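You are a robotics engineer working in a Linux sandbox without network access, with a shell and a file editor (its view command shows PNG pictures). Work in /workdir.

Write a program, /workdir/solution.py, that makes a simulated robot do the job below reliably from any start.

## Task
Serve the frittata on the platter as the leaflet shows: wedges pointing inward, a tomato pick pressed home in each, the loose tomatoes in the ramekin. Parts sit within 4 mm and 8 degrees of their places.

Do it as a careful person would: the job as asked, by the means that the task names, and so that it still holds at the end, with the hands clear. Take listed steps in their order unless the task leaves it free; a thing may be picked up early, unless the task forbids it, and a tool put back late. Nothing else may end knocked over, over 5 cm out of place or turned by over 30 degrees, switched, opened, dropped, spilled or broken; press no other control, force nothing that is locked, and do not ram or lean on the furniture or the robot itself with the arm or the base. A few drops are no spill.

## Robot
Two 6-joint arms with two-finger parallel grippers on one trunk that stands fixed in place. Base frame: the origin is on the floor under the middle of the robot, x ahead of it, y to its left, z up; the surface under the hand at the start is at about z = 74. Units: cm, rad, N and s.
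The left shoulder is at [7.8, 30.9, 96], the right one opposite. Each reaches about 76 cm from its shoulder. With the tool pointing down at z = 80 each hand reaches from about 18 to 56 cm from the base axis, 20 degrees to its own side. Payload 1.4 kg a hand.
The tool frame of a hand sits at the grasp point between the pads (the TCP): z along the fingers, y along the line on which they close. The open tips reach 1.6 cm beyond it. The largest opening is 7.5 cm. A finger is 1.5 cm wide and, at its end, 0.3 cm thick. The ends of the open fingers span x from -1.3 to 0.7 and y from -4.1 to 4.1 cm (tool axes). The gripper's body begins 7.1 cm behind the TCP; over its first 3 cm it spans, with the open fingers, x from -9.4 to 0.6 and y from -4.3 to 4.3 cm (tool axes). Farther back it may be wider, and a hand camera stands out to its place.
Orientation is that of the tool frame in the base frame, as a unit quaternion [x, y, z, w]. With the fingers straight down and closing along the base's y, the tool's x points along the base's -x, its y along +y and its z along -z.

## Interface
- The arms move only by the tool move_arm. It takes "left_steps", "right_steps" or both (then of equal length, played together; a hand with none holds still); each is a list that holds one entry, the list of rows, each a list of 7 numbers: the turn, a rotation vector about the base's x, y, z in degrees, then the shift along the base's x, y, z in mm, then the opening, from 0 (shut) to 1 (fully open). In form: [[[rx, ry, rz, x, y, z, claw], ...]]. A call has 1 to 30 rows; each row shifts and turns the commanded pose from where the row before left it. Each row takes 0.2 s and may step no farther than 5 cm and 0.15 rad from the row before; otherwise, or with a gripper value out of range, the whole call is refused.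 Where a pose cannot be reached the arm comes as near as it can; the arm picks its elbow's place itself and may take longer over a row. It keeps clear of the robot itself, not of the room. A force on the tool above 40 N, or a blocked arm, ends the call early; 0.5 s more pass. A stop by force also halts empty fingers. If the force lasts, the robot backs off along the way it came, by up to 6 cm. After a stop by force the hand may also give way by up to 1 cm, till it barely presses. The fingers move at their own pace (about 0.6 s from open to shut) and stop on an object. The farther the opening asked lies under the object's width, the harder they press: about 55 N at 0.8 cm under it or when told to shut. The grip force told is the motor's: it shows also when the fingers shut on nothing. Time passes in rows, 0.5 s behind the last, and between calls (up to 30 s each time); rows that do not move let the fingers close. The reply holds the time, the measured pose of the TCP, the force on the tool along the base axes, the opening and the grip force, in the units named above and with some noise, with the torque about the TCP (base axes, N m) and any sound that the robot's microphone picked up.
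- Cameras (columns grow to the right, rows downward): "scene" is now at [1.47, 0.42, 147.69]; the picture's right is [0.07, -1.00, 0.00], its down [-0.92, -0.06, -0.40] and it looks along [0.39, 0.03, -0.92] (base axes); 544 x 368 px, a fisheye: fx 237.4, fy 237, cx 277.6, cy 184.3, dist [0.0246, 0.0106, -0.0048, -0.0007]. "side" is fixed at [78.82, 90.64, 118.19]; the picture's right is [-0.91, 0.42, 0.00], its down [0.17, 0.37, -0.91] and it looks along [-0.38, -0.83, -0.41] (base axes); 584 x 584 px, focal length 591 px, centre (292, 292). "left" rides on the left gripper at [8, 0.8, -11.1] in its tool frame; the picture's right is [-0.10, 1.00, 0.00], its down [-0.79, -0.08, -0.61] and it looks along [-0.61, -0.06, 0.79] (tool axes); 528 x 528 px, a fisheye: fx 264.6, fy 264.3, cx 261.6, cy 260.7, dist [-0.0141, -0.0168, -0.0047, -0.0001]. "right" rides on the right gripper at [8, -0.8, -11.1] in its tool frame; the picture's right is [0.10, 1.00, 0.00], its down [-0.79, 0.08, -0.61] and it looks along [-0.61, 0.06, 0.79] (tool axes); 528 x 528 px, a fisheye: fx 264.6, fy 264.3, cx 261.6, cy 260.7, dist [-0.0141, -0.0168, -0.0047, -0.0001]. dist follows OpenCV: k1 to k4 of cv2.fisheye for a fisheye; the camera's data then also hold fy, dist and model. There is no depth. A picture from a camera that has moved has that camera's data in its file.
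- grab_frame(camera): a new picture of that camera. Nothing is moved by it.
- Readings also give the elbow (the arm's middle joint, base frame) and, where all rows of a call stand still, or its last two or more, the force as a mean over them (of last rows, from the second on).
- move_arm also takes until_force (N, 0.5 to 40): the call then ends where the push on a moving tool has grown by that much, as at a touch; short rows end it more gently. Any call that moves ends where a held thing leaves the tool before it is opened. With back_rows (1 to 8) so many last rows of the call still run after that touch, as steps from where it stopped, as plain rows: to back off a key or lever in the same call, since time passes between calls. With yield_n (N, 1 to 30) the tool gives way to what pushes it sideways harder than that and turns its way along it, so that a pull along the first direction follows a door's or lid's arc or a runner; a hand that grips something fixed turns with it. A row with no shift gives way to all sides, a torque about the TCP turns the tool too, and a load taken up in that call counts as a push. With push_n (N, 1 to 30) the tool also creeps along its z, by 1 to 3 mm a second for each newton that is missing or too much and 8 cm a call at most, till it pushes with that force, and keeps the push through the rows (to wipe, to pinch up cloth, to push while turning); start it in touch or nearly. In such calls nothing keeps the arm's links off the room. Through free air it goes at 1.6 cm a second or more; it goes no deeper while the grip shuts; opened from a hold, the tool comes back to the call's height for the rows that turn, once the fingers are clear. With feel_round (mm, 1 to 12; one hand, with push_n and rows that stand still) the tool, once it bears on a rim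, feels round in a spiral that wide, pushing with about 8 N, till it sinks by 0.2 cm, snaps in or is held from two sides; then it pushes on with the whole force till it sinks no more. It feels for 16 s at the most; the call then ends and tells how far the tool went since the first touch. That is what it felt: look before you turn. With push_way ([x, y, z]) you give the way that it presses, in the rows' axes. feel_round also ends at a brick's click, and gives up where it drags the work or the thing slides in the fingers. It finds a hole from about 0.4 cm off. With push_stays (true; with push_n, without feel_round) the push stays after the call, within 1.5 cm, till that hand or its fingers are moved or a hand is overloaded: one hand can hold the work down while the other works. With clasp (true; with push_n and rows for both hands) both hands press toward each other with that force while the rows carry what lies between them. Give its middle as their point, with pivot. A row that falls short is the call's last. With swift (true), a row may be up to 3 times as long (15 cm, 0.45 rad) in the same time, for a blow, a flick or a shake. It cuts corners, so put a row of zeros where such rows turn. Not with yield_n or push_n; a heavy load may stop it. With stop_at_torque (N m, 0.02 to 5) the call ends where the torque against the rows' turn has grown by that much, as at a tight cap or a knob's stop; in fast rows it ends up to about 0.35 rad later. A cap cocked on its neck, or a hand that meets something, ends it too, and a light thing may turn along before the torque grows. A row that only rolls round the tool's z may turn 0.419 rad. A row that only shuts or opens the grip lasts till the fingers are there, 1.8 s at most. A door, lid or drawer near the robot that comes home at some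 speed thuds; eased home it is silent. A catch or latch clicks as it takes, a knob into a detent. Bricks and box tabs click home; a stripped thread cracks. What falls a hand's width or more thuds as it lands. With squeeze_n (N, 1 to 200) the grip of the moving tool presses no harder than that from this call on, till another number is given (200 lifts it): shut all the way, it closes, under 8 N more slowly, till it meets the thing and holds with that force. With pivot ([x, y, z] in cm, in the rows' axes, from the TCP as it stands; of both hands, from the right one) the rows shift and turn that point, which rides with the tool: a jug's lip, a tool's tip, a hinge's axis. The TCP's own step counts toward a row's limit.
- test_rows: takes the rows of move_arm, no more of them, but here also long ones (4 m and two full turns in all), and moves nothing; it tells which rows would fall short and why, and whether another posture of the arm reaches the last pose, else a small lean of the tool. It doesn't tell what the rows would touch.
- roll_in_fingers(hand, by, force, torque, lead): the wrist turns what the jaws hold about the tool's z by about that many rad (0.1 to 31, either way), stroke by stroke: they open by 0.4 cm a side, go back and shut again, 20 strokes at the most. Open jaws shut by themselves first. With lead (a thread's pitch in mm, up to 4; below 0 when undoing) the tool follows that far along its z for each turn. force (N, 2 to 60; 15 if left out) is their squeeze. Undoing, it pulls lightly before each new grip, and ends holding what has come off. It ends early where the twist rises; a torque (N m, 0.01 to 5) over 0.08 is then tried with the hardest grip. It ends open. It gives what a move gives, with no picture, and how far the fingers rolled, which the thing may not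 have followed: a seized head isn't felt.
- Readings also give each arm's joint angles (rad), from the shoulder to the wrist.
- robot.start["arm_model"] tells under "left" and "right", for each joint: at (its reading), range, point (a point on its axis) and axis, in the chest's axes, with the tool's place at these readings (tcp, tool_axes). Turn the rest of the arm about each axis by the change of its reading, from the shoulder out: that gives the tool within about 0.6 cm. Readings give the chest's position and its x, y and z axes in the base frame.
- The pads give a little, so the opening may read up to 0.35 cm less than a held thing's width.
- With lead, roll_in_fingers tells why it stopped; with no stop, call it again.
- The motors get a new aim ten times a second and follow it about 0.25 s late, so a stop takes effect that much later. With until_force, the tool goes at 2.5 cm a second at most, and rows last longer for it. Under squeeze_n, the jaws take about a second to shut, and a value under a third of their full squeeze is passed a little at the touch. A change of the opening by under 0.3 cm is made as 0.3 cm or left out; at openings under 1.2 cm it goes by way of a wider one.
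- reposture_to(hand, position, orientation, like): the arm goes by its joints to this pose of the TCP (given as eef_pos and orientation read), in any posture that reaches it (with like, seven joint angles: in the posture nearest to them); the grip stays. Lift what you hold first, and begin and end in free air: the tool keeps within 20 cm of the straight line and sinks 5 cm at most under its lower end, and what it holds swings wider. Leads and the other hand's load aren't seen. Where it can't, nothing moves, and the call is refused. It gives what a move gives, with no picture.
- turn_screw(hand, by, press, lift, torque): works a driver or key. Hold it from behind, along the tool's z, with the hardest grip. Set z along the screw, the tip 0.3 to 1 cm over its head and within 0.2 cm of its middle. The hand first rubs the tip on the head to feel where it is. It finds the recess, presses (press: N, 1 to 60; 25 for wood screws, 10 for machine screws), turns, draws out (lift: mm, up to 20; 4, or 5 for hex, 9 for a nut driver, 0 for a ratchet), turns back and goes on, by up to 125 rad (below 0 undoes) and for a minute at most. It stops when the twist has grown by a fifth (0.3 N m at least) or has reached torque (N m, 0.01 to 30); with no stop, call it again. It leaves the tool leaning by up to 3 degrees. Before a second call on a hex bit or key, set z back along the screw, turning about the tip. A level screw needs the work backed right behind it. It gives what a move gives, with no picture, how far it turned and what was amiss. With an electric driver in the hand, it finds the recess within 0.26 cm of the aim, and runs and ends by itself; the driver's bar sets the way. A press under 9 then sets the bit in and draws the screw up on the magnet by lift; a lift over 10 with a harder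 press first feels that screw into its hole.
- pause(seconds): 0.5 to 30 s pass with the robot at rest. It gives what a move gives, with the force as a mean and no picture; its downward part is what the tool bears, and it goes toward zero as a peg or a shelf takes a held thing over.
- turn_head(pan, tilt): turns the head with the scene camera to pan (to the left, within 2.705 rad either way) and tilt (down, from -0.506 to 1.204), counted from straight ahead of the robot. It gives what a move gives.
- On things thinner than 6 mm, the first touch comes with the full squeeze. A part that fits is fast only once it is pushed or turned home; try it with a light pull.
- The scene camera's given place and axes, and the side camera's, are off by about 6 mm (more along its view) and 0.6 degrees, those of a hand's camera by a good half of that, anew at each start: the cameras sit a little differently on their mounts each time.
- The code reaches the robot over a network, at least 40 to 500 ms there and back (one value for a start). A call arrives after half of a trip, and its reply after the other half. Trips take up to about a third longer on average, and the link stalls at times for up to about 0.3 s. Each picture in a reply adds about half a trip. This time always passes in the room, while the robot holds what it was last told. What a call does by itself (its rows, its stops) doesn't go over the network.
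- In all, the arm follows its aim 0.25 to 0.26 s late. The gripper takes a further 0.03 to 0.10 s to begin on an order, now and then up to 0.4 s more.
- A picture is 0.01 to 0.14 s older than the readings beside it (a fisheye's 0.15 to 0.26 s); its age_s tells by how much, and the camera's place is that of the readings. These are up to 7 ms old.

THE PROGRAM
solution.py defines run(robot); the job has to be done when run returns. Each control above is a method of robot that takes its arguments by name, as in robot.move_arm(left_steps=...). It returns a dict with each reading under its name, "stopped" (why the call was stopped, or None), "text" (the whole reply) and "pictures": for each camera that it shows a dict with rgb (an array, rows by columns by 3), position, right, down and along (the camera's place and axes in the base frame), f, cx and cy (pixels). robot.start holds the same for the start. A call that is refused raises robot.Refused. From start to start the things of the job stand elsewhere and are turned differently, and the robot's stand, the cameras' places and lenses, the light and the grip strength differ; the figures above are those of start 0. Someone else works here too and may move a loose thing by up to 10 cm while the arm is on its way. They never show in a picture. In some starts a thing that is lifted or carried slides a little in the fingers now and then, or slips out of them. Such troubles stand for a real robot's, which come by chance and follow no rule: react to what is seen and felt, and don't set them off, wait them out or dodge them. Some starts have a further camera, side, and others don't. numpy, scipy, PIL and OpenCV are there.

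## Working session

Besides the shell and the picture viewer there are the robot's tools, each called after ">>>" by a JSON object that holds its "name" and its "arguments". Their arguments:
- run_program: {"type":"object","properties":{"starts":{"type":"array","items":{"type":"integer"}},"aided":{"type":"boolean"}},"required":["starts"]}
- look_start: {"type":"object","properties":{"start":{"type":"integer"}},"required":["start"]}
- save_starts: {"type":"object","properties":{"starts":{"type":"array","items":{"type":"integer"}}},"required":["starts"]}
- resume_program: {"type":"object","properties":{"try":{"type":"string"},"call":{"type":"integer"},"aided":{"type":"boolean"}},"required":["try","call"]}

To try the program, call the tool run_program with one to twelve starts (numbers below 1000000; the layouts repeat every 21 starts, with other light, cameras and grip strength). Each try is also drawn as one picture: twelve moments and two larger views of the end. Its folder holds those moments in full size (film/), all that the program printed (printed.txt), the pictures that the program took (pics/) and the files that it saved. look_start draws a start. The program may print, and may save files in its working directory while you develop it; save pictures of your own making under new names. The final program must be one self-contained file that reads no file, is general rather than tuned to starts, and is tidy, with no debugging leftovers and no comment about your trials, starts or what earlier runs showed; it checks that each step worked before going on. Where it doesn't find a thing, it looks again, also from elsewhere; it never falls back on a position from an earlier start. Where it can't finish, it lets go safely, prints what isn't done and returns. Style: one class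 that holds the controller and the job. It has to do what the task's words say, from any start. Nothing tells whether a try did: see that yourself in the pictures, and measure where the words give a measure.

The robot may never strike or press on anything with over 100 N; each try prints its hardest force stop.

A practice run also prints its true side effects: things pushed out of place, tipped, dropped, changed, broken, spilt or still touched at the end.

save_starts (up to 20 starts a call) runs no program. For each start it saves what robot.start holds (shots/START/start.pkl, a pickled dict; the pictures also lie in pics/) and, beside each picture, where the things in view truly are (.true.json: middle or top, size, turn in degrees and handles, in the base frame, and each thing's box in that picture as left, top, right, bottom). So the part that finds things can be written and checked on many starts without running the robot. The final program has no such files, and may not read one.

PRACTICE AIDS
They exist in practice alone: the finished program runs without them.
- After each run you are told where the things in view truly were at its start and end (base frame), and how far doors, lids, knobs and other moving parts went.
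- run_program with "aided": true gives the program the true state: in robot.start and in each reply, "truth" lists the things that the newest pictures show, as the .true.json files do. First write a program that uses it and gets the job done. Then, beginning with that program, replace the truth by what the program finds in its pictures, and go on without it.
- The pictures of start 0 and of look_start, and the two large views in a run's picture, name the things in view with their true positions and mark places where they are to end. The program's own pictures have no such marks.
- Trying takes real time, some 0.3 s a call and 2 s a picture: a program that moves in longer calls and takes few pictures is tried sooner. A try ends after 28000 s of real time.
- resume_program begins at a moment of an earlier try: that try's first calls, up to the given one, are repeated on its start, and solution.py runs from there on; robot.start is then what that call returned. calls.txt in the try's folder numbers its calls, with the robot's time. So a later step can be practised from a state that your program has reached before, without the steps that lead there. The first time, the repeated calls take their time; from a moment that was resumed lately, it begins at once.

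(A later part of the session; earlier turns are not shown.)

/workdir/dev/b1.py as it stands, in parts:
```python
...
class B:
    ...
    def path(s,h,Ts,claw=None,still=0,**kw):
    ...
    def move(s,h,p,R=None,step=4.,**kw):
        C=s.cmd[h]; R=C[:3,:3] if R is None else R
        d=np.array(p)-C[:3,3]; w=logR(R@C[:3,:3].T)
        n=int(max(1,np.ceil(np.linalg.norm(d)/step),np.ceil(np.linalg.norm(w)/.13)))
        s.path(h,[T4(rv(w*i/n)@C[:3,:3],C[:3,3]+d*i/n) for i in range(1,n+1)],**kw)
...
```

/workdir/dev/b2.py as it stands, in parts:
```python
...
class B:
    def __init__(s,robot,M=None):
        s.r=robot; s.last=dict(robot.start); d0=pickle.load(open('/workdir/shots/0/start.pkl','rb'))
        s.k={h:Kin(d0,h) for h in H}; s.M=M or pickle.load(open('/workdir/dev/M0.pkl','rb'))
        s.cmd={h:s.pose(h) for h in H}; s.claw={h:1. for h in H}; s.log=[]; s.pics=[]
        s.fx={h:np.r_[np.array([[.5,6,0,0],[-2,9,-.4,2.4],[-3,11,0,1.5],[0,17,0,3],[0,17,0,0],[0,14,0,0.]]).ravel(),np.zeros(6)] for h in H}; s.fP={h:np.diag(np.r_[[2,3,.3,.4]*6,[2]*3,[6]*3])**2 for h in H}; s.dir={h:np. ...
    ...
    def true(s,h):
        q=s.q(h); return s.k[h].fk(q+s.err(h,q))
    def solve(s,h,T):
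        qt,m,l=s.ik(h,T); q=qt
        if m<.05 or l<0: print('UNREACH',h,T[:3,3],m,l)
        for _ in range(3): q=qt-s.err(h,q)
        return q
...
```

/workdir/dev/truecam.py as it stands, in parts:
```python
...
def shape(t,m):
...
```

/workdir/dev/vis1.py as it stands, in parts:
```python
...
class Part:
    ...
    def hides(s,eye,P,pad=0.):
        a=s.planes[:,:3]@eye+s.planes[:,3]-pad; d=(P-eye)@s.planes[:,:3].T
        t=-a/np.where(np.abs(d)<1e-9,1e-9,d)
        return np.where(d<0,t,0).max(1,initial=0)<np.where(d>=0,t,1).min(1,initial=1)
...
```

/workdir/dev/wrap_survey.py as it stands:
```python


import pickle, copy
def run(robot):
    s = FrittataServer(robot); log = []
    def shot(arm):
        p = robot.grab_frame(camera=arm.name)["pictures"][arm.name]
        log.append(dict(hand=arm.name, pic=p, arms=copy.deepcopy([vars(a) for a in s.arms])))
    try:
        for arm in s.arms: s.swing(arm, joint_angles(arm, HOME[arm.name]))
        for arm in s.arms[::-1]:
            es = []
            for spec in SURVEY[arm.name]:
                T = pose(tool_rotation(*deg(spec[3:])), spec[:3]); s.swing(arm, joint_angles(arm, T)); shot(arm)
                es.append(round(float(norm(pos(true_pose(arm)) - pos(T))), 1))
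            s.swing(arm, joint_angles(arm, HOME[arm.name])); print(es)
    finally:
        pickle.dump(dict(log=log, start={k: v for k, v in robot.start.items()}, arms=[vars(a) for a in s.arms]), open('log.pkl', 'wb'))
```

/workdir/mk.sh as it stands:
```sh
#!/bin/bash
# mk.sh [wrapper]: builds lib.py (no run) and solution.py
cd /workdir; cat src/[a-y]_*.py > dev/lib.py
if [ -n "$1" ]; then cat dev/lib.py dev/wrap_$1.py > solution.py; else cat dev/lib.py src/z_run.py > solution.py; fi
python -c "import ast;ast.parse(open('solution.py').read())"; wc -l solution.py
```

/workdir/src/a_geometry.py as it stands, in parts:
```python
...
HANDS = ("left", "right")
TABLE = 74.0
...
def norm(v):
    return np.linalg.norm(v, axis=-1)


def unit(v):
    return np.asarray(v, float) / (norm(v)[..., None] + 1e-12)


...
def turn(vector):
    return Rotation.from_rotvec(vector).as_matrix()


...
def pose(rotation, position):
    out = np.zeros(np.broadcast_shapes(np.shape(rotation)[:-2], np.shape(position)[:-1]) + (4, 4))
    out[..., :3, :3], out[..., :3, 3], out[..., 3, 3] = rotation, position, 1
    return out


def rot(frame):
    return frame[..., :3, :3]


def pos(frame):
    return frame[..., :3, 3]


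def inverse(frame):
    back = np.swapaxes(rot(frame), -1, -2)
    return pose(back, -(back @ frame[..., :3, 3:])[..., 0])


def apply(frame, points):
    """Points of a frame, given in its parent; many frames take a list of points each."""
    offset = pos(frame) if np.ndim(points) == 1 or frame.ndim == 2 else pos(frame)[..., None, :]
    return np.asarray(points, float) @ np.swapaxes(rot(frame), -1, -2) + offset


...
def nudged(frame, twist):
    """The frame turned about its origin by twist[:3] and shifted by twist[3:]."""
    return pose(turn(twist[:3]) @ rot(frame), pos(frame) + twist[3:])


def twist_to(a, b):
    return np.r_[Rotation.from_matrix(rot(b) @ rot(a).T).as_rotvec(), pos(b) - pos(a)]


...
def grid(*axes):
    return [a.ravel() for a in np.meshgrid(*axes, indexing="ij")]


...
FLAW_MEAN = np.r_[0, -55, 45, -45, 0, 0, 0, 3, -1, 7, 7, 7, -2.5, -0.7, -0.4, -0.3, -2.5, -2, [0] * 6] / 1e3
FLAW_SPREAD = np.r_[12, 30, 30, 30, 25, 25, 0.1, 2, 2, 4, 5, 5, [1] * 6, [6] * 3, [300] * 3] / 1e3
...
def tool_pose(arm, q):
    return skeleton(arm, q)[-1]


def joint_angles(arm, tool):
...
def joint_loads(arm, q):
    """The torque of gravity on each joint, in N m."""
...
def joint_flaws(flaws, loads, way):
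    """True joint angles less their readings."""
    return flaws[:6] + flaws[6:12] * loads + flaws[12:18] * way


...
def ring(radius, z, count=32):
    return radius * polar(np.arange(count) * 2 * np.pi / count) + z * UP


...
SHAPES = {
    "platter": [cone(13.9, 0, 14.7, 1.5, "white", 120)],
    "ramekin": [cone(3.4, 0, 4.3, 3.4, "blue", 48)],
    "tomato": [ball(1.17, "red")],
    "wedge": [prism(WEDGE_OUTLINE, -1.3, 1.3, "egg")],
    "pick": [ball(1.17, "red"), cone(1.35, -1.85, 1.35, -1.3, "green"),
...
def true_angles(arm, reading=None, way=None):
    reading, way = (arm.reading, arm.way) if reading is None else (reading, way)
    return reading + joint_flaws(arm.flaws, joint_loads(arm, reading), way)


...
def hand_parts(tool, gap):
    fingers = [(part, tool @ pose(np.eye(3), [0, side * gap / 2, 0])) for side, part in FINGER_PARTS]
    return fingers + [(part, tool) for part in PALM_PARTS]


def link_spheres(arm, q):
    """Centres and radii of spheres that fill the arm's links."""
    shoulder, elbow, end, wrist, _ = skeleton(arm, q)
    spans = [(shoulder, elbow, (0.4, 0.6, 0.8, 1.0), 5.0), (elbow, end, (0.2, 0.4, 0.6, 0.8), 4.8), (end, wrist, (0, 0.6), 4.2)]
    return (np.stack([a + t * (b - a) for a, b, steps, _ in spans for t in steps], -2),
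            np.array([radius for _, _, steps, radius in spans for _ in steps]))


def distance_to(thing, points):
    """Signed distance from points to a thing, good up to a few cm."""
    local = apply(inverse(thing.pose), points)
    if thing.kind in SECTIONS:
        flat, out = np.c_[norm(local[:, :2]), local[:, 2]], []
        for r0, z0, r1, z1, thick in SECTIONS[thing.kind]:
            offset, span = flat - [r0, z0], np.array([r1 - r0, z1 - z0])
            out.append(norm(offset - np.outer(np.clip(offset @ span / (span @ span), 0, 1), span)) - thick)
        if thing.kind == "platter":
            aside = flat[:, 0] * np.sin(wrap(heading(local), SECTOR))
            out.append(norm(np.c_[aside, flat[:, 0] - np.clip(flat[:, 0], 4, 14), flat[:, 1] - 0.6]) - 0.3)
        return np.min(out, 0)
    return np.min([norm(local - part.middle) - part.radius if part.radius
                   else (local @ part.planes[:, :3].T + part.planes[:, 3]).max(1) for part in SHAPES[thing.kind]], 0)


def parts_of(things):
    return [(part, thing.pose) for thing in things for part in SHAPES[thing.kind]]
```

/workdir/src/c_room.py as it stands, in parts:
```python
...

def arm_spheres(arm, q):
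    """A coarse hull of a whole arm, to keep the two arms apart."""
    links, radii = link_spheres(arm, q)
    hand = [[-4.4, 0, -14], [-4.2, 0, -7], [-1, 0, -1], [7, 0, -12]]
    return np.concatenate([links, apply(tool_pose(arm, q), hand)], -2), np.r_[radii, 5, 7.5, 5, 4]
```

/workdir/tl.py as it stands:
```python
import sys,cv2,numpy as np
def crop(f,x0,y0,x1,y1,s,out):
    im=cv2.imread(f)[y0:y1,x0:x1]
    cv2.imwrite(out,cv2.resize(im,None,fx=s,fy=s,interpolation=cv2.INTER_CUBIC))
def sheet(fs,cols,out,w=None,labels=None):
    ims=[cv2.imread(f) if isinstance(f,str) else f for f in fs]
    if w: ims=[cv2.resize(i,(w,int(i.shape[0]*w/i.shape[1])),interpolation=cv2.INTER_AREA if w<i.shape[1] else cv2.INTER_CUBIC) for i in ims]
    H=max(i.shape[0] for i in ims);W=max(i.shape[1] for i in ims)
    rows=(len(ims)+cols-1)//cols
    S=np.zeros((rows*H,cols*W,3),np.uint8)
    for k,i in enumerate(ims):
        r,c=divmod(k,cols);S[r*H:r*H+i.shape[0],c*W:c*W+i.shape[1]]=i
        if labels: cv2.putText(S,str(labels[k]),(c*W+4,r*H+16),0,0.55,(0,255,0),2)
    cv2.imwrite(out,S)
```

```bash
cd /workdir && sed -i 's/        p = robot.grab_frame(camera=arm.name)\["pictures"\]\[arm.name\]/        r = robot.grab_frame(camera=arm.name); p = r["pictures"][arm.name]/; s/log.append(dict(hand=arm.name, pic=p,/log.append(dict(truth=r.get("truth"), hand=arm.name, pic=p,/' dev/wrap_survey.py && ./mk.sh survey; df -h /workdir | tail -1; du -sh runs/012_start0
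```

```text
533 solution.py
/dev/vda        252G  2.0G   80G   3% /
36M	runs/012_start0
```

>>> {"name": "run_program", "arguments": {"starts": [1,2,3,5,6,7,8,9,10], "aided": true}}

```text
start 1: the program ran to its end; ended at 109 s after 48 calls; force stops 0; side effects: none; picture: runs/013_start1/film.png
truly, at the start (base frame, cm): serving platter middle [56.5, -4.0, 74.8], turned -90.0 degrees; salad ramekin middle [73.6, -38.0, 75.7], turned -157.0 degrees; salad tomato middle [56.6, -42.0, 75.2], turned -119.0 degrees; salad tomato middle [36.6, -30.7, 75.2], turned 75.0 degrees; salad tomato middle [51.3, -46.7, 75.2], turned 21.0 degrees; salad tomato middle [30.7, -1.0, 75.2], turned 15.0 degrees; frittata wedge middle [50.5, 33.6, 76.5], turned 8.0 degrees; frittata wedge middle [49.6, 25.6, 76.5], turned -11.0 degrees; frittata wedge middle [51.3, 16.4, 76.5], turned 179.0 degrees; frittata wedge middle [59.8, 39.7, 76.2], turned 131.0 degrees; frittata wedge middle [71.8, 33.3, 76.1], turned 3.0 degrees; frittata wedge middle [67.9, 21.1, 76.5], turned -93.0 degrees; tomato pick middle [22.9, -17.7, 75.2], turned 100.0 degrees; tomato pick middle [43.9, -37.7, 75.8], turned 100.0 degrees; tomato pick middle [27.3, -44.0, 75.2], turned -165.0 degrees; tomato pick middle [42.4, -21.3, 75.8], turned 165.0 degrees
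truly, at the end (base frame, cm): serving platter middle [56.5, -4.0, 74.8], turned -90.0 degrees; salad ramekin middle [73.6, -38.0, 75.7], turned -157.0 degrees; salad tomato middle [56.6, -42.0, 75.2], turned -119.0 degrees; salad tomato middle [36.6, -30.7, 75.2], turned 75.0 degrees; salad tomato middle [51.3, -46.7, 75.2], turned 21.0 degrees; salad tomato middle [30.7, -1.0, 75.2], turned 15.0 degrees; frittata wedge middle [50.5, 33.6, 76.5], turned 8.0 degrees; frittata wedge middle [49.6, 25.6, 76.5], turned -11.0 degrees; frittata wedge middle [51.3, 16.4, 76.5], turned 179.0 degrees; frittata wedge middle [59.8, 39.7, 76.2], turned 131.0 degrees; frittata wedge middle [71.8, 33.3, 76.1], turned 3.0 degrees; frittata wedge middle [67.9, 21.1, 76.5], turned -93.0 degrees; tomato pick middle [22.9, -17.7, 75.2], turned 100.0 degrees; tomato pick middle [43.9, -37.7, 75.8], turned 100.0 degrees; tomato pick middle [27.3, -44.0, 75.2], turned -165.0 degrees; tomato pick middle [42.4, -21.3, 75.8], turned 165.0 degrees
[0.2, 0.2, 0.2, 0.2, 0.1, 0.2, 0.4, 0.2, 0.2, 0.2, 0.2]
[0.1, 0.1, 0.1, 0.3, 0.3, 0.2, 0.1, 0.3, 0.2, 0.1, 0.3]

start 2: the program ran to its end; ended at 113 s after 48 calls; force stops 0; side effects: none; picture: runs/013_start2/film.png
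truly, at the start (base frame, cm): serving platter middle [56.5, -9.0, 74.8], turned -90.0 degrees; salad ramekin middle [72.1, -37.5, 75.7], turned 57.0 degrees; salad tomato middle [38.9, -13.2, 75.2], turned -94.0 degrees; salad tomato middle [34.1, -28.8, 75.2], turned -178.0 degrees; salad tomato middle [63.5, -49.9, 75.2], turned 36.0 degrees; salad tomato middle [33.1, -34.7, 75.2], turned -100.0 degrees; frittata wedge middle [34.8, 4.1, 75.3], turned -66.0 degrees; frittata wedge middle [70.5, 20.3, 75.3], turned -116.0 degrees; frittata wedge middle [37.9, 18.9, 75.3], turned 81.0 degrees; frittata wedge middle [48.8, 20.1, 76.5], turned 90.0 degrees; frittata wedge middle [59.8, 13.7, 76.5], turned 155.0 degrees; frittata wedge middle [58.0, 37.5, 75.3], turned 154.0 degrees; tomato pick middle [47.6, -40.4, 75.2], turned -85.0 degrees; tomato pick middle [66.9, -27.8, 75.2], turned -75.0 degrees; tomato pick middle [30.7, -48.4, 75.2], turned -165.0 degrees; tomato pick middle [39.2, -26.3, 75.2], turned 79.0 degrees
truly, at the end (base frame, cm): serving platter middle [56.5, -9.0, 74.8], turned -90.0 degrees; salad ramekin middle [72.1, -37.5, 75.7], turned 57.0 degrees; salad tomato middle [38.9, -13.2, 75.2], turned -94.0 degrees; salad tomato middle [34.1, -28.8, 75.2], turned -178.0 degrees; salad tomato middle [63.5, -49.9, 75.2], turned 36.0 degrees; salad tomato middle [33.1, -34.7, 75.2], turned -100.0 degrees; frittata wedge middle [34.8, 4.1, 75.3], turned -66.0 degrees; frittata wedge middle [70.5, 20.3, 75.3], turned -116.0 degrees; frittata wedge middle [37.9, 18.9, 75.3], turned 81.0 degrees; frittata wedge middle [48.8, 20.1, 76.5], turned 90.0 degrees; frittata wedge middle [59.8, 13.7, 76.5], turned 155.0 degrees; frittata wedge middle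 [58.0, 37.5, 75.3], turned 154.0 degrees; tomato pick middle [47.6, -40.4, 75.2], turned -85.0 degrees; tomato pick middle [66.9, -27.8, 75.2], turned -75.0 degrees; tomato pick middle [30.7, -48.4, 75.2], turned -165.0 degrees; tomato pick middle [39.2, -26.3, 75.2], turned 79.0 degrees
[0.1, 0.1, 0.1, 0.1, 0.1, 0.1, 0.4, 0.1, 0.2, 0.0, 0.0]
[0.1, 0.2, 0.1, 0.1, 0.1, 0.5, 0.1, 0.2, 0.1, 0.1, 0.6]

start 3: the program ran to its end; ended at 98 s after 48 calls; force stops 0; side effects: none; picture: runs/013_start3/film.png
truly, at the start (base frame, cm): serving platter middle [56.5, -9.0, 74.8], turned -90.0 degrees; salad ramekin middle [66.8, -31.3, 75.7], turned 22.0 degrees; salad tomato middle [35.2, -18.5, 75.2], turned -147.0 degrees; salad tomato middle [65.6, -40.6, 75.2], turned 116.0 degrees; salad tomato middle [57.0, -49.5, 75.2], turned -106.0 degrees; salad tomato middle [33.7, -29.5, 75.2], turned -131.0 degrees; frittata wedge middle [61.3, 35.7, 75.3], turned -2.0 degrees; frittata wedge middle [49.3, 14.6, 76.5], turned 86.0 degrees; frittata wedge middle [35.6, 0.4, 75.3], turned 44.0 degrees; frittata wedge middle [64.6, 26.6, 76.4], turned 8.0 degrees; frittata wedge middle [58.4, 18.7, 76.5], turned 177.0 degrees; frittata wedge middle [59.7, 10.2, 76.5], turned 1.0 degrees; tomato pick middle [26.4, -23.6, 75.2], turned -107.0 degrees; tomato pick middle [47.7, -27.2, 75.5], turned 17.0 degrees; tomato pick middle [47.7, -49.7, 75.2], turned 148.0 degrees; tomato pick middle [38.9, -12.7, 75.5], turned -174.0 degrees
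truly, at the end (base frame, cm): serving platter middle [56.5, -9.0, 74.8], turned -90.0 degrees; salad ramekin middle [66.8, -31.3, 75.7], turned 22.0 degrees; salad tomato middle [35.2, -18.5, 75.2], turned -147.0 degrees; salad tomato middle [65.6, -40.6, 75.2], turned 116.0 degrees; salad tomato middle [57.0, -49.5, 75.2], turned -106.0 degrees; salad tomato middle [33.7, -29.5, 75.2], turned -131.0 degrees; frittata wedge middle [61.3, 35.7, 75.3], turned -2.0 degrees; frittata wedge middle [49.3, 14.6, 76.5], turned 86.0 degrees; frittata wedge middle [35.6, 0.4, 75.3], turned 44.0 degrees; frittata wedge middle [64.6, 26.6, 76.4], turned 8.0 degrees; frittata wedge middle [58.4, 18.7, 76.5], turned 177.0 degrees; frittata wedge middle [59.7, 10.2, 76.5], turned 1.0 degrees; tomato pick middle [26.4, -23.6, 75.2], turned -107.0 degrees; tomato pick middle [47.7, -27.2, 75.5], turned 17.0 degrees; tomato pick middle [47.7, -49.7, 75.2], turned 148.0 degrees; tomato pick middle [38.9, -12.7, 75.5], turned -174.0 degrees
[0.2, 0.2, 0.2, 0.1, 0.2, 0.1, 1.2, 0.2, 0.2, 0.1, 0.1]
[0.2, 0.1, 0.1, 0.1, 0.2, 0.1, 0.1, 0.1, 0.1, 0.0, 0.3]

start 5: the program ran to its end; ended at 102 s after 48 calls; force stops 0; side effects: none; picture: runs/013_start5/film.png
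truly, at the start (base frame, cm): serving platter middle [56.5, 1.0, 74.8], turned -90.0 degrees; salad ramekin middle [77.3, -28.3, 75.7], turned -153.0 degrees; salad tomato middle [38.4, -24.9, 75.2], turned -147.0 degrees; salad tomato middle [56.9, -44.7, 75.2], turned 55.0 degrees; salad tomato middle [51.2, -44.2, 75.2], turned 123.0 degrees; salad tomato middle [58.3, -35.8, 75.2], turned -34.0 degrees; frittata wedge middle [47.2, 38.0, 76.5], turned 0.0 degrees; frittata wedge middle [36.1, 23.5, 75.3], turned 51.0 degrees; frittata wedge middle [47.2, 22.0, 76.5], turned 0.0 degrees; frittata wedge middle [60.4, 38.0, 76.5], turned 180.0 degrees; frittata wedge middle [64.0, 27.4, 76.5], turned -51.0 degrees; frittata wedge middle [61.8, 45.2, 75.3], turned -179.0 degrees; tomato pick middle [34.9, -16.7, 75.2], turned -117.0 degrees; tomato pick middle [27.6, -28.5, 75.2], turned 80.0 degrees; tomato pick middle [53.0, -14.1, 76.5], turned -85.0 degrees; tomato pick middle [35.7, 2.0, 75.2], turned 141.0 degrees
truly, at the end (base frame, cm): serving platter middle [56.5, 1.0, 74.8], turned -90.0 degrees; salad ramekin middle [77.3, -28.3, 75.7], turned -153.0 degrees; salad tomato middle [38.4, -24.9, 75.2], turned -147.0 degrees; salad tomato middle [56.9, -44.7, 75.2], turned 55.0 degrees; salad tomato middle [51.2, -44.2, 75.2], turned 123.0 degrees; salad tomato middle [58.3, -35.8, 75.2], turned -34.0 degrees; frittata wedge middle [47.2, 38.0, 76.5], turned 0.0 degrees; frittata wedge middle [36.1, 23.5, 75.3], turned 51.0 degrees; frittata wedge middle [47.2, 22.0, 76.5], turned 0.0 degrees; frittata wedge middle [60.4, 38.0, 76.5], turned 180.0 degrees; frittata wedge middle [64.0, 27.4, 76.5], turned -51.0 degrees; frittata wedge middle [61.8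, 45.2, 75.3], turned -179.0 degrees; tomato pick middle [34.9, -16.7, 75.2], turned -117.0 degrees; tomato pick middle [27.6, -28.5, 75.2], turned 80.0 degrees; tomato pick middle [53.0, -14.1, 76.5], turned -85.0 degrees; tomato pick middle [35.7, 2.0, 75.2], turned 141.0 degrees
[0.1, 0.1, 0.2, 0.1, 0.1, 0.1, 0.8, 0.1, 0.0, 0.1, 0.2]
[0.1, 0.3, 0.1, 0.4, 0.3, 0.2, 0.2, 0.2, 0.2, 0.2, 0.2]

start 6: the program ran to its end; ended at 99 s after 48 calls; force stops 0; side effects: none; picture: runs/013_start6/film.png
truly, at the start (base frame, cm): serving platter middle [56.5, -4.0, 74.8], turned -90.0 degrees; salad ramekin middle [66.6, -25.5, 75.7], turned -89.0 degrees; salad tomato middle [46.1, -49.6, 75.2], turned 153.0 degrees; salad tomato middle [44.8, -37.2, 75.8], turned -167.0 degrees; salad tomato middle [38.4, -11.1, 75.2], turned 162.0 degrees; salad tomato middle [37.4, -15.9, 75.2], turned -18.0 degrees; frittata wedge middle [45.0, 35.8, 76.5], turned 23.0 degrees; frittata wedge middle [68.3, 35.8, 76.0], turned -150.0 degrees; frittata wedge middle [47.2, 17.0, 76.5], turned 0.0 degrees; frittata wedge middle [36.0, 10.8, 75.3], turned 57.0 degrees; frittata wedge middle [58.7, 22.3, 76.5], turned -42.0 degrees; frittata wedge middle [55.1, 43.6, 75.3], turned -84.0 degrees; tomato pick middle [45.7, -31.4, 75.8], turned -65.0 degrees; tomato pick middle [29.7, -23.6, 75.2], turned 108.0 degrees; tomato pick middle [67.3, -36.3, 75.2], turned 94.0 degrees; tomato pick middle [34.2, -30.3, 75.2], turned 156.0 degrees
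truly, at the end (base frame, cm): serving platter middle [56.5, -4.0, 74.8], turned -90.0 degrees; salad ramekin middle [66.6, -25.5, 75.7], turned -89.0 degrees; salad tomato middle [46.1, -49.6, 75.2], turned 153.0 degrees; salad tomato middle [44.8, -37.2, 75.8], turned -167.0 degrees; salad tomato middle [38.4, -11.1, 75.2], turned 162.0 degrees; salad tomato middle [37.4, -15.9, 75.2], turned -18.0 degrees; frittata wedge middle [45.0, 35.8, 76.5], turned 23.0 degrees; frittata wedge middle [68.3, 35.8, 76.0], turned -150.0 degrees; frittata wedge middle [47.2, 17.0, 76.5], turned 0.0 degrees; frittata wedge middle [36.0, 10.8, 75.3], turned 57.0 degrees; frittata wedge middle [58.7, 22.3, 76.5], turned -42.0 degrees; frittata wedge middle [55.1, 43.6, 75.3], turned -84.0 degrees; tomato pick middle [45.7, -31.4, 75.8], turned -65.0 degrees; tomato pick middle [29.7, -23.6, 75.2], turned 108.0 degrees; tomato pick middle [67.3, -36.3, 75.2], turned 94.0 degrees; tomato pick middle [34.2, -30.3, 75.2], turned 156.0 degrees
[0.2, 0.1, 0.4, 0.2, 0.2, 0.2, 0.3, 0.3, 0.1, 0.1, 0.1]
[0.2, 0.1, 0.1, 0.2, 0.2, 0.4, 0.1, 0.1, 0.2, 0.1, 0.9]

start 7: the program ran to its end; ended at 101 s after 48 calls; force stops 0; side effects: none; picture: runs/013_start7/film.png
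truly, at the start (base frame, cm): serving platter middle [56.7, 2.2, 74.8], turned -89.0 degrees; salad ramekin middle [73.6, -24.0, 75.7], turned -45.0 degrees; salad tomato middle [26.1, -14.7, 75.2], turned 135.0 degrees; salad tomato middle [61.1, -40.3, 75.2], turned -101.0 degrees; salad tomato middle [56.3, -38.2, 75.2], turned 57.0 degrees; salad tomato middle [27.7, -22.7, 75.2], turned -67.0 degrees; frittata wedge middle [44.4, 24.1, 76.5], turned 12.0 degrees; frittata wedge middle [47.9, 31.6, 76.5], turned 1.0 degrees; frittata wedge middle [35.2, 8.6, 75.3], turned 97.0 degrees; frittata wedge middle [60.4, 45.3, 76.1], turned 95.0 degrees; frittata wedge middle [68.9, 34.7, 75.7], turned 103.0 degrees; frittata wedge middle [57.7, 31.5, 76.5], turned 98.0 degrees; tomato pick middle [35.8, -40.6, 75.2], turned 123.0 degrees; tomato pick middle [29.7, -33.1, 75.2], turned -115.0 degrees; tomato pick middle [36.7, -7.1, 75.2], turned -49.0 degrees; tomato pick middle [47.7, -27.5, 75.2], turned -30.0 degrees
truly, at the end (base frame, cm): serving platter middle [56.7, 2.2, 74.8], turned -89.0 degrees; salad ramekin middle [73.6, -24.0, 75.7], turned -45.0 degrees; salad tomato middle [26.1, -14.7, 75.2], turned 135.0 degrees; salad tomato middle [61.1, -40.3, 75.2], turned -101.0 degrees; salad tomato middle [56.3, -38.2, 75.2], turned 57.0 degrees; salad tomato middle [27.7, -22.7, 75.2], turned -67.0 degrees; frittata wedge middle [44.4, 24.1, 76.5], turned 12.0 degrees; frittata wedge middle [47.9, 31.6, 76.5], turned 1.0 degrees; frittata wedge middle [35.2, 8.6, 75.3], turned 97.0 degrees; frittata wedge middle [60.4, 45.3, 76.1], turned 95.0 degrees; frittata wedge middle [68.9, 34.7, 75.7], turned 103.0 degrees; frittata wedge middle [57.7,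 31.5, 76.5], turned 98.0 degrees; tomato pick middle [35.8, -40.6, 75.2], turned 123.0 degrees; tomato pick middle [29.7, -33.1, 75.2], turned -115.0 degrees; tomato pick middle [36.7, -7.1, 75.2], turned -49.0 degrees; tomato pick middle [47.7, -27.5, 75.2], turned -30.0 degrees
[0.1, 0.2, 0.2, 0.1, 0.0, 0.1, 0.4, 0.2, 0.2, 0.1, 0.1]
[0.2, 0.1, 0.1, 0.2, 0.1, 0.2, 0.1, 0.1, 0.1, 0.1, 0.4]

start 8: the program ran to its end; ended at 106 s after 48 calls; force stops 0; side effects: none; picture: runs/013_start8/film.png
truly, at the start (base frame, cm): serving platter middle [56.5, 1.0, 74.8], turned -90.0 degrees; salad ramekin middle [64.9, -22.4, 75.7], turned -86.0 degrees; salad tomato middle [39.2, -34.0, 75.2], turned 94.0 degrees; salad tomato middle [39.2, -44.2, 75.2], turned 157.0 degrees; salad tomato middle [67.8, -33.1, 75.2], turned -81.0 degrees; salad tomato middle [51.1, -45.5, 75.2], turned 84.0 degrees; frittata wedge middle [48.0, 38.1, 76.5], turned 9.0 degrees; frittata wedge middle [49.3, 30.2, 76.5], turned 9.0 degrees; frittata wedge middle [36.4, 25.4, 75.3], turned 8.0 degrees; frittata wedge middle [61.9, 45.6, 75.7], turned -172.0 degrees; frittata wedge middle [66.2, 37.0, 76.5], turned -152.0 degrees; frittata wedge middle [64.1, 25.8, 76.5], turned -44.0 degrees; tomato pick middle [47.6, -26.8, 75.2], turned -47.0 degrees; tomato pick middle [54.7, -38.4, 75.2], turned -2.0 degrees; tomato pick middle [32.6, -36.8, 75.2], turned -25.0 degrees; tomato pick middle [31.4, -5.6, 75.2], turned -14.0 degrees
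truly, at the end (base frame, cm): serving platter middle [56.5, 1.0, 74.8], turned -90.0 degrees; salad ramekin middle [64.9, -22.4, 75.7], turned -86.0 degrees; salad tomato middle [39.2, -34.0, 75.2], turned 94.0 degrees; salad tomato middle [39.2, -44.2, 75.2], turned 157.0 degrees; salad tomato middle [67.8, -33.1, 75.2], turned -81.0 degrees; salad tomato middle [51.1, -45.5, 75.2], turned 84.0 degrees; frittata wedge middle [48.0, 38.1, 76.5], turned 9.0 degrees; frittata wedge middle [49.3, 30.2, 76.5], turned 9.0 degrees; frittata wedge middle [36.4, 25.4, 75.3], turned 8.0 degrees; frittata wedge middle [61.9, 45.6, 75.7], turned -172.0 degrees; frittata wedge middle [66.2, 37.0, 76.5], turned -152.0 degrees; frittata wedge middle [64.1, 25.8, 76.5], turned -44.0 degrees; tomato pick middle [47.6, -26.8, 75.2], turned -47.0 degrees; tomato pick middle [54.7, -38.4, 75.2], turned -2.0 degrees; tomato pick middle [32.6, -36.8, 75.2], turned -25.0 degrees; tomato pick middle [31.4, -5.6, 75.2], turned -14.0 degrees
[0.1, 0.2, 0.3, 0.1, 0.2, 0.2, 0.8, 0.1, 0.2, 0.1, 0.1]
[0.1, 0.1, 0.1, 0.2, 0.1, 0.0, 0.1, 0.1, 0.1, 0.1, 0.4]

start 9: the program ran to its end; ended at 104 s after 48 calls; force stops 0; side effects: none; picture: runs/013_start9/film.png
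truly, at the start (base frame, cm): serving platter middle [57.6, 2.3, 74.8], turned -90.0 degrees; salad ramekin middle [66.0, -19.8, 75.7], turned -97.0 degrees; salad tomato middle [37.9, -25.2, 75.2], turned 88.0 degrees; salad tomato middle [57.6, -42.0, 75.2], turned -28.0 degrees; salad tomato middle [39.4, -7.8, 75.2], turned 35.0 degrees; salad tomato middle [24.1, -28.0, 75.2], turned -171.0 degrees; frittata wedge middle [34.9, 17.6, 75.3], turned -108.0 degrees; frittata wedge middle [41.8, 33.2, 76.5], turned -146.0 degrees; frittata wedge middle [34.6, 1.8, 75.3], turned -101.0 degrees; frittata wedge middle [53.2, 47.4, 76.3], turned 18.0 degrees; frittata wedge middle [61.8, 30.2, 76.5], turned -20.0 degrees; frittata wedge middle [65.3, 40.0, 76.7], turned 25.0 degrees; tomato pick middle [36.4, -16.3, 75.2], turned -137.0 degrees; tomato pick middle [32.0, -31.8, 75.2], turned -177.0 degrees; tomato pick middle [41.0, -43.9, 75.2], turned -152.0 degrees; tomato pick middle [60.6, -30.6, 75.2], turned 89.0 degrees
truly, at the end (base frame, cm): serving platter middle [57.6, 2.3, 74.8], turned -90.0 degrees; salad ramekin middle [66.0, -19.8, 75.7], turned -97.0 degrees; salad tomato middle [37.9, -25.2, 75.2], turned 88.0 degrees; salad tomato middle [57.6, -42.0, 75.2], turned -28.0 degrees; salad tomato middle [39.4, -7.8, 75.2], turned 35.0 degrees; salad tomato middle [24.1, -28.0, 75.2], turned -171.0 degrees; frittata wedge middle [34.9, 17.6, 75.3], turned -108.0 degrees; frittata wedge middle [41.8, 33.2, 76.5], turned -146.0 degrees; frittata wedge middle [34.6, 1.8, 75.3], turned -101.0 degrees; frittata wedge middle [53.2, 47.4, 76.3], turned 18.0 degrees; frittata wedge middle [61.8, 30.2, 76.5], turned -20.0 degrees; frittata wedge middle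 [65.3, 40.0, 76.7], turned 25.0 degrees; tomato pick middle [36.4, -16.3, 75.2], turned -137.0 degrees; tomato pick middle [32.0, -31.8, 75.2], turned -177.0 degrees; tomato pick middle [41.0, -43.9, 75.2], turned -152.0 degrees; tomato pick middle [60.6, -30.6, 75.2], turned 89.0 degrees
[0.2, 0.2, 0.1, 0.2, 0.2, 0.2, 0.9, 0.1, 0.2, 0.1, 0.2]
[0.2, 0.2, 0.3, 0.1, 0.1, 0.2, 0.1, 0.2, 0.2, 0.2, 0.2]

start 10: the program ran to its end; ended at 97 s after 48 calls; force stops 0; side effects: none; picture: runs/013_start10/film.png
truly, at the start (base frame, cm): serving platter middle [56.5, 1.0, 74.8], turned -90.0 degrees; salad ramekin middle [80.8, -26.6, 75.7], turned 169.0 degrees; salad tomato middle [36.3, -20.1, 75.2], turned 81.0 degrees; salad tomato middle [22.0, -28.3, 75.2], turned -154.0 degrees; salad tomato middle [34.2, -28.8, 75.2], turned -122.0 degrees; salad tomato middle [66.4, -16.5, 75.2], turned -63.0 degrees; frittata wedge middle [53.8, 38.5, 76.5], turned 165.0 degrees; frittata wedge middle [34.8, 12.2, 75.3], turned 7.0 degrees; frittata wedge middle [33.6, -0.1, 75.3], turned 20.0 degrees; frittata wedge middle [38.5, 30.8, 75.3], turned 88.0 degrees; frittata wedge middle [68.4, 40.1, 76.3], turned 29.0 degrees; frittata wedge middle [56.4, 27.1, 76.5], turned -161.0 degrees; tomato pick middle [66.7, -36.4, 75.2], turned 99.0 degrees; tomato pick middle [52.5, -41.5, 75.2], turned -77.0 degrees; tomato pick middle [47.5, -21.6, 75.2], turned -47.0 degrees; tomato pick middle [64.4, -23.2, 75.2], turned 67.0 degrees
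truly, at the end (base frame, cm): serving platter middle [56.5, 1.0, 74.8], turned -90.0 degrees; salad ramekin middle [80.8, -26.6, 75.7], turned 169.0 degrees; salad tomato middle [36.3, -20.1, 75.2], turned 81.0 degrees; salad tomato middle [22.0, -28.3, 75.2], turned -154.0 degrees; salad tomato middle [34.2, -28.8, 75.2], turned -122.0 degrees; salad tomato middle [66.4, -16.5, 75.2], turned -63.0 degrees; frittata wedge middle [53.8, 38.5, 76.5], turned 165.0 degrees; frittata wedge middle [34.8, 12.2, 75.3], turned 7.0 degrees; frittata wedge middle [33.6, -0.1, 75.3], turned 20.0 degrees; frittata wedge middle [38.5, 30.8, 75.3], turned 88.0 degrees; frittata wedge middle [68.4, 40.1, 76.3], turned 29.0 degrees; frittata wedge middle [56.4, 27.1, 76.5], turned -161.0 degrees; tomato pick middle [66.7, -36.4, 75.2], turned 99.0 degrees; tomato pick middle [52.5, -41.5, 75.2], turned -77.0 degrees; tomato pick middle [47.5, -21.6, 75.2], turned -47.0 degrees; tomato pick middle [64.4, -23.2, 75.2], turned 67.0 degrees
[0.1, 0.0, 0.1, 0.1, 0.2, 0.2, 0.5, 0.2, 0.1, 0.2, 0.1]
[0.1, 0.1, 0.1, 0.1, 0.1, 0.3, 0.2, 0.2, 0.1, 0.1, 0.2]
```

```bash
cd /workdir && cat > src/b_views.py <<'E'


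# ---------------------------------------------------------------- pictures

# A pixel is described by how yellow, how red and how bright it is; a tint is a direction in that space.
TINTS = {"red": (0, 1, 0), "egg": (1, -1.5, 0), "green": (0, -1, 0), "blue": (-1, 0, 0), "white": (-1, 0, 0),
         "dark": (0, 0, -0.7)}
LENS_CIRCLE = 272
JOINT_SLACK = 0.0015


def camera_pose(picture):
    axes = np.array([picture[key] for key in ("right", "down", "along")]).T
    return pose(Rotation.from_matrix(axes).as_matrix(), picture["position"])


def make_view(picture, arm, other):
    """A picture of a hand's camera, with its colours, its place and how far the robot lets it see."""
    red, green, blue = cv2.split(np.log(cv2.GaussianBlur(picture["rgb"].astype(np.float32), (0, 0), 0.7) + 4))
    view = Record(arm=arm, rgb=picture["rgb"], colour=cv2.merge([(red + green) / 2 - blue, red - green, (red + green + blue) / 3]),
                  focal=np.array([picture["f"], picture["fy"]]), centre=np.array([picture["cx"], picture["cy"]]),
                  dist=picture["dist"], reading=joint_angles(arm, camera_pose(picture) @ inverse(arm.seat)),
                  way=arm.way, slack=np.zeros(6))
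    view.loads = joint_loads(arm, view.reading)
    view.tool, view.eye = mounted(view, arm.flaws)
    height, width = view.rgb.shape[:2]
    pixels = np.stack(np.meshgrid(np.arange(1, width, 2.0), np.arange(1, height, 2.0)), -1)
    rays = rays_of(view, pixels.reshape(-1, 2))
    depth = np.where(norm(pixels - view.centre).ravel() < LENS_CIRCLE, np.inf, 0)
    for part, frame in hand_parts(view.tool, arm.gap):
        depth = np.minimum(depth, entry(part, frame, pos(view.eye), rays, 0.2))
    for spheres in (arm_spheres(other, true_angles(other)), link_spheres(arm, view.reading)):
        for centre, radius in zip(*spheres):
            depth = np.minimum(depth, ball_entry(centre - pos(view.eye), radius + 0.5, rays))
    view.depth = np.pad(depth.reshape(pixels.shape[:2])[2:-2, 2:-2], 2).astype(np.float32)
    return view


def mounted(view, flaws):
    """The poses of the tool and of the camera, had the arm these flaws."""
    tool = tool_pose(view.arm, view.reading + joint_flaws(flaws, view.loads, view.way) + view.slack)
    return tool, tool @ view.arm.seat @ pose(turn(flaws[18:21]), flaws[21:])


def lens(view, angle):
    return 1 + np.polyval([*view.dist[::-1], 0], angle ** 2)


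def project(view, points):
    local = (points - pos(view.eye)) @ rot(view.eye)
    aside = norm(local[..., :2]) + 1e-9
    angle = np.arctan2(aside, local[..., 2])
    return local[..., :2] * (angle * lens(view, np.minimum(angle, 1.2)) / aside)[..., None] * view.focal + view.centre


def rays_of(view, pixels):
    flat = (pixels - view.centre) / view.focal
    angle = bent = norm(flat)
    for _ in range(4):
        angle = bent / lens(view, np.minimum(angle, 1.2))
    return np.c_[unit(flat) * np.sin(angle)[:, None], np.cos(angle)] @ rot(view.eye).T


def sample(image, pixels, mode=cv2.INTER_LINEAR):
    """The image's values at any array of pixels."""
    count = pixels.size // 2
    rows = np.resize((pixels - 0.5).astype(np.float32), (count // 512 + 1, 512, 2))
    values = cv2.remap(image, rows, None, mode, borderMode=cv2.BORDER_REPLICATE)
    return values.reshape(-1, *image.shape[2:])[:count].reshape(pixels.shape[:-1] + image.shape[2:]).astype(np.float32)


def ball_entry(centre, radius, rays):
    along = rays @ centre
    inside = radius ** 2 - centre @ centre + along ** 2
    return np.where((inside > 0) & (along > 0), along - np.sqrt(np.abs(inside)), np.inf)


def entry(part, frame, eye, rays, pad=0.0):
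    """How far rays from the eye go until they enter the part."""
    eye, rays = apply(inverse(frame), eye), rays @ rot(frame)
    if part.radius:
        return ball_entry(part.middle - eye, part.radius + pad, rays)
    out = np.full(len(rays), np.inf)
    aside = part.middle - eye
    near = norm(np.cross(rays, aside)) < part.size + pad + 0.5
    slope = rays[near] @ part.planes[:, :3].T + 1e-9
    cut = -(part.planes[:, :3] @ eye + part.planes[:, 3] - pad) / slope
    first, last = np.where(slope < 0, cut, 0).max(1, initial=0), np.where(slope > 0, cut, np.inf).min(1, initial=np.inf)
    out[near] = np.where(first < last, first, np.inf)
    return out


def in_sight(view, points, blockers=()):
    """The pixels of points, and which of the points neither the robot nor a blocking part hides."""
    pixels, away = project(view, points), points - pos(view.eye)
    seen = sample(view.depth, pixels / 2, cv2.INTER_NEAREST) > norm(away)
    for part, frame in blockers:
        if seen.any():
            seen[seen] = entry(part, frame, pos(view.eye), unit(away[seen]), 0.03) > norm(away[seen])
    return pixels, seen


def outline(part, eye):
    """Points on the part's silhouette as seen from the eye, with their tangents."""
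    count = int(np.clip(14 * part.size + 20, 36, 130))
    ahead = unit(part.middle - eye)
    right = unit(np.cross(ahead, [0.3, 0.5, 0.8]))
    down = np.cross(ahead, right)
    if part.radius:
        sine, circle = min(part.radius / norm(part.middle - eye), 1), ring(1, 0, count)[:, :2]
        return (part.middle + part.radius * (np.sqrt(1 - sine ** 2) * circle @ [right, down] - sine * ahead),
                circle @ [down, -right])
    away = part.points - eye
    flat = away @ np.c_[right, down] / np.maximum(away @ ahead, 0.01)[:, None]
    corners = part.points[cv2.convexHull(flat.astype(np.float32), returnPoints=False)[:, 0]]
    sides = np.roll(corners, -1, 0) - corners
    ends = np.r_[0, np.cumsum(norm(unit(corners + sides - eye) - unit(corners - eye)))]
    spots = (np.arange(count) + 0.5) / count * ends[-1]
    k = np.searchsorted(ends, spots) - 1
    return corners[k] + sides[k] * ((spots - ends[k]) / np.diff(ends)[k])[:, None], unit(sides[k])


def peaks(responses, steps):
    """Where each row has its maximum, between samples, and how high that is."""
    i, rows = np.clip(responses.argmax(1), 1, len(steps) - 2), np.arange(len(responses))
    before, top, after = responses[rows, i - 1], responses[rows, i], responses[rows, i + 1]
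    return steps[i] + np.clip((before - after) / np.minimum(2 * (before - 2 * top + after), -1e-9), -1, 1) * (steps[1] - steps[0]), top


def find_edges(view, tint, pixels, normals, width):
    """Along each normal: the offset at which the tint ends, and how sharply it does."""
    steps = np.arange(-2.5 * width - 2, 2.5 * width + 2.01, 0.5)
    lines = pixels[:, None] + steps[:, None] * normals[:, None]
    lines = lines + np.array([-1, 0, 1])[:, None, None, None] * (normals[:, None, ::-1] * [1, -1])
    shade, rgb = sample(view.colour, lines).mean(0) @ TINTS[tint], sample(view.rgb, lines).mean(0)
    drop = np.pad(shade[:, :-6] - shade[:, 6:], ((0, 0), (3, 3)))
    rough, strength = peaks(drop * np.exp(-0.5 * (steps / (1.5 * width)) ** 2), steps)
    change = np.pad(norm(rgb[:, :-4] - rgb[:, 4:]), ((0, 0), (2, 2)))
    return peaks(change * np.exp(-0.5 * ((steps - rough[:, None]) / 1.5) ** 2), steps)[0], strength


def best_shift(view, tints, pixels, normals, reach):
    """The shift in the picture, within reach, that lays an outline best on the edges of its tints."""
    shifts = np.stack(grid(*[np.arange(-reach, reach + 1, 2.0)] * 2), -1)
    spots = pixels + shifts[:, None]
    drop = ((sample(view.colour, spots - 3 * normals) - sample(view.colour, spots + 3 * normals)) * tints).sum(-1)
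    return shifts[np.argmax(np.clip(drop, -0.3, 0.3).mean(1) - 0.03 * (norm(shifts) / reach) ** 2)]


def trace(view, thing, width, others=(), reach=0):
    """The visible outline of a thing: its own points, where the picture shows them, the normals, the contrast."""
    eye, own = apply(inverse(thing.pose), pos(view.eye)), [part for part in SHAPES[thing.kind] if part.tint]
    pieces = []
    for part in own:
        points, tangents = outline(part, eye)
        spot = unit(apply(thing.pose, part.middle) - pos(view.eye))
        blockers = [(other, thing.pose) for other in own if other is not part]
        for other, frame in others:
            away = apply(frame, other.middle) - pos(view.eye)
            if norm(np.cross(away, spot)) < other.size + part.size * norm(away) / norm(part.middle - eye) + 0.5:
                blockers.append((other, frame))
        pixels, seen = in_sight(view, apply(thing.pose, points), blockers)
        normals = unit(project(view, apply(thing.pose, points + 0.02 * tangents)) - pixels)[:, ::-1] * [1, -1]
        normals *= np.sign((normals * (pixels - project(view, apply(thing.pose, part.middle)))).sum(1))[:, None]
        pieces.append((points[seen], pixels[seen], normals[seen], np.tile(TINTS[part.tint], (seen.sum(), 1)), part.tint))
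    points, pixels, normals, tints = (np.concatenate([piece[i] for piece in pieces]) for i in range(4))
    if len(points) < 10:
        return None
    shift = best_shift(view, tints, pixels, normals, reach) if reach else 0
    offsets, strength = np.hstack([find_edges(view, piece[4], piece[1] + shift, piece[2], width) for piece in pieces if len(piece[0])])
    return Record(view=view, thing=thing, points=points, pixels=pixels + shift + offsets[:, None] * normals,
                  normals=normals, strength=strength)


def misses(sighting):
    """By how many pixels the outline misses the edges, and how that changes as its points move."""
    points = apply(sighting.thing.pose, sighting.points)
    errors = ((project(sighting.view, points + np.vstack([[0, 0, 0], 1e-3 * np.eye(3)])[:, None]) - sighting.pixels) * sighting.normals).sum(-1)
    return errors[0], points, (errors[1:] - errors[0]).T * 1e3


def adjust(views, things, widths, others=(), reach=0, arms=()):
    """Fits the poses of things to their outlines in the views; given arms, it fits their flaws as well.

    Each thing is held to thing.anchor with thing.hold, a weight matrix on its twist. It gets thing.match,
    the share of its visible outline that lies on an edge, and thing.shown, the number of such points.
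    """
    spans = [slice(6 * i, 6 * i + 6) for i in range(len(things))]
    first = 6 * len(things)
    flaw_spans = {arm.name: np.arange(24) + first + 24 * i for i, arm in enumerate(arms)}
    slack_spans = [np.arange(6) + first + 24 * len(arms) + 6 * i for i in range(len(views) if arms else 0)]
    size = first + 24 * len(arms) + 6 * len(slack_spans)
    for width in widths:
        sightings = [(i, j, trace(view, thing, width, parts_of([t for t in [*things, *others] if t is not thing]), reach))
                     for i, view in enumerate(views) for j, thing in enumerate(things)]
        sightings = [entry for entry in sightings if entry[2]]
        for loose in (8, 3, 1.5, 1, 1) if reach else (2, 1, 1):
            normal, pull = 1e-6 * np.eye(size), np.zeros(size)
            for thing, span in zip(things, spans):
                normal[span, span] += thing.hold
                pull[span] -= thing.hold @ twist_to(thing.anchor, thing.pose)
            for arm in arms:
                span = flaw_spans[arm.name]
                normal[span, span] += FLAW_SPREAD ** -2
                pull[span] -= (arm.flaws - FLAW_MEAN) / FLAW_SPREAD ** 2
            levers = []
            for view, span in zip(views, slack_spans):
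                normal[span, span] += JOINT_SLACK ** -2
                pull[span] -= view.slack / JOINT_SLACK ** 2
                lever = np.array([twist_to(view.eye, mounted(view, view.arm.flaws + step)[1]) for step in 1e-5 * np.eye(24)]).T * 1e5
                levers.append(np.hstack([lever, lever[:, :6]]))
            for i, j, sighting in sightings:
                errors, points, slopes = misses(sighting)
                terms, index = np.hstack([np.cross(points - pos(things[j].pose), slopes), slopes]), np.r_[spans[j]]
                if arms:
                    terms = np.hstack([terms, -np.hstack([np.cross(points - pos(views[i].eye), slopes), slopes]) @ levers[i]])
                    index = np.r_[index, flaw_spans[views[i].arm.name], slack_spans[i]]
                weights = np.clip(sighting.strength / 0.15, 0, 1) / (1 + (errors / (0.6 * width * loose)) ** 2) / width ** 2
                normal[np.ix_(index, index)] += terms.T @ (terms * weights[:, None])
                pull[index] -= terms.T @ (weights * errors)
            step = np.linalg.solve(normal, pull)
            for thing, span in zip(things, spans):
                thing.pose = nudged(thing.pose, step[span])
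            for arm in arms:
                arm.flaws = arm.flaws + step[flaw_spans[arm.name]]
            for view, span in zip(views, slack_spans):
                view.slack = view.slack + step[span]
                view.tool, view.eye = mounted(view, view.arm.flaws)
        reach = 0
    for thing in things:
        hits = [(np.abs(misses(s)[0]) < 1.2) & (s.strength > 0.08) for _, _, s in sightings if s.thing is thing]
        thing.shown = sum(hit.sum() for hit in hits)
        thing.match = thing.shown / max(sum(len(hit) for hit in hits), 1)
    return sightings
E
python - <<'E'
s=open('/workdir/src/a_geometry.py').read()
c=open('/workdir/src/c_room.py').read()
i=c.index('def arm_spheres'); f=c[i:]
open('/workdir/src/c_room.py','w').write(c[:i].rstrip()+'\n')
s=s.replace('def distance_to(thing',f+'\n\ndef distance_to(thing')
open('/workdir/src/a_geometry.py','w').write(s)
E
cat > dev/off.py <<'E'
import sys,glob,pickle,json,time,copy; sys.path.insert(0,'/workdir'); sys.path.insert(0,'/workdir/dev')
from lib import *
from tl import sheet
np.set_printoptions(precision=2,suppress=True,linewidth=200)
def load(n):
    f=sorted(glob.glob(f'/workdir/runs/01[2-5]_start{n}/log.pkl'))[-1]; D=pickle.load(open(f,'rb'))
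    arms=[Record(**a) for a in D['arms']]; views=[]; truth=[]
    for d in D['log']:
        for a,st in zip(arms,d['arms']): vars(a).update(st)
        i=HANDS.index(d['hand']); views.append(make_view(d['pic'],arms[i],arms[1-i])); truth+=d.get('truth') or []
    for f in glob.glob(f'/workdir/shots/{n}/pics/*.true.json'): truth+=json.load(open(f))['things']
    T=[]
    for t in truth:
        if not any(norm(np.array(t['centre'])-u['centre'])<1 and t['name']==u['name'] for u in T): T.append(t)
    return D,arms,views,T
def gam(rgb): return (255*(np.clip(rgb[...,::-1],0,255)/255.)**.75).astype(np.uint8)
def ortho(views,z=0,res=.15,med=True,box=(16,90,-64,70)):
    P=np.stack(np.meshgrid(np.arange(box[1],box[0],-res),np.arange(box[3],box[2],-res),[TABLE+z],indexing='ij'),-1)[:,:,0]; S=0;W=1e-9
    for v in views:
        px,seen=in_sight(v,P); d=P-pos(v.eye); w=(seen*(-d[...,2]/norm(d)**3*1e3)**2)[...,None]; S=S+w*sample(v.rgb,px); W=W+w
    return gam(S/W)
def draw(v,things=(),sight=(),k=2,mask=True):
    im=cv2.resize(gam(v.rgb),None,fx=k,fy=k,interpolation=cv2.INTER_CUBIC)
    if mask:
        m=cv2.resize((v.depth<1e3).astype(np.uint8),im.shape[1::-1],interpolation=0); im[cv2.morphologyEx(m,cv2.MORPH_GRADIENT,np.ones((2,2)))>0]=(255,0,255)
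    for part,T in parts_of(things):
        P,_=outline(part,apply(inverse(T),pos(v.eye))); cv2.polylines(im,[np.int32((project(v,apply(T,P)).clip(-2000,2000)*k-.5)*16)],True,(255,255,0),1,cv2.LINE_AA,4)
    for *_,s in sight:
        if s.view is v:
            for g,st,e in zip(s.pixels,s.strength,misses(s)[0]): cv2.circle(im,tuple(np.int32((g*k-.5)*16)),20,(0,255,0) if st>.08 and abs(e)<1.2 else (0,0,255),-1,cv2.LINE_AA,4)
    return im
E
./mk.sh survey; cd dev; cat > p1.py <<'E'
from off import *
for n in (1,8):
    t=time.time(); D,arms,views,T=load(n); print(time.time()-t)
    a=ortho(views)
    c=[t for t in T if 'platter' in t['name']][0]['centre']; P=pose(np.eye(3),[c[0]+1,c[1]-1,74.])
    pl=Record(kind='platter',pose=P,anchor=P,hold=np.diag(np.array([.002,.002,.01,3,3,.02])**-2))
    t=time.time(); S=adjust(views,[pl],(6,4,2.5,1.5,1),reach=30,arms=arms); print(time.time()-t,pos(pl.pose),c,pl.match,pl.shown)
    for a_ in arms: print((a_.flaws-FLAW_MEAN)/FLAW_SPREAD)
    cv2.imwrite(f'../v/{"a" if n==1 else "b"}.png',np.vstack([a,ortho(views)]))
    if n==1: sheet([draw(v,[pl],S,1) for v in views[::2]],4,'../v/c.png',w=450)
E
python p1.py
```

```text
755 solution.py
1.9912073612213135
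1.823390245437622 [55.91 -3.41 74.  ] [56.5, -4.0, 74.8] 0.8738565238324506 1815
[-0.15  1.6  -1.    2.03  1.35 -0.89  0.   -0.9  -0.27 -0.22 -0.42 -0.01 -0.07 -0.75  0.18 -0.67  0.44 -0.65 -1.08 -0.08 -0.07  0.84 -0.21 -1.78]
[ 0.76  1.41 -0.75  1.3  -0.08 -0.58  0.   -0.95 -0.29 -0.04  0.48  0.01 -0.4  -1.   -0.26  0.09  0.41 -0.33  0.84  0.04  0.3  -0.22 -0.2  -2.97]
1.2434289455413818
1.6786069869995117 [56.28  0.15 74.  ] [56.5, 1.0, 74.8] 0.876232741617357 1777
[-2.08  1.27 -0.76  0.37  0.91 -0.13  0.   -0.77 -0.41 -0.29 -0.93  0.02 -0.29 -0.47  0.19 -1.    0.35 -0.72  0.14  0.07  0.24 -0.48 -0.62 -1.04]
[-0.16  1.14 -0.12  1.37 -1.92 -1.19  0.   -1.02 -0.08  0.02 -0.17 -0.    0.35 -0.28  0.44  0.26  0.18 -0.48 -1.26  0.8   1.2  -0.7   0.49 -0.45]
```

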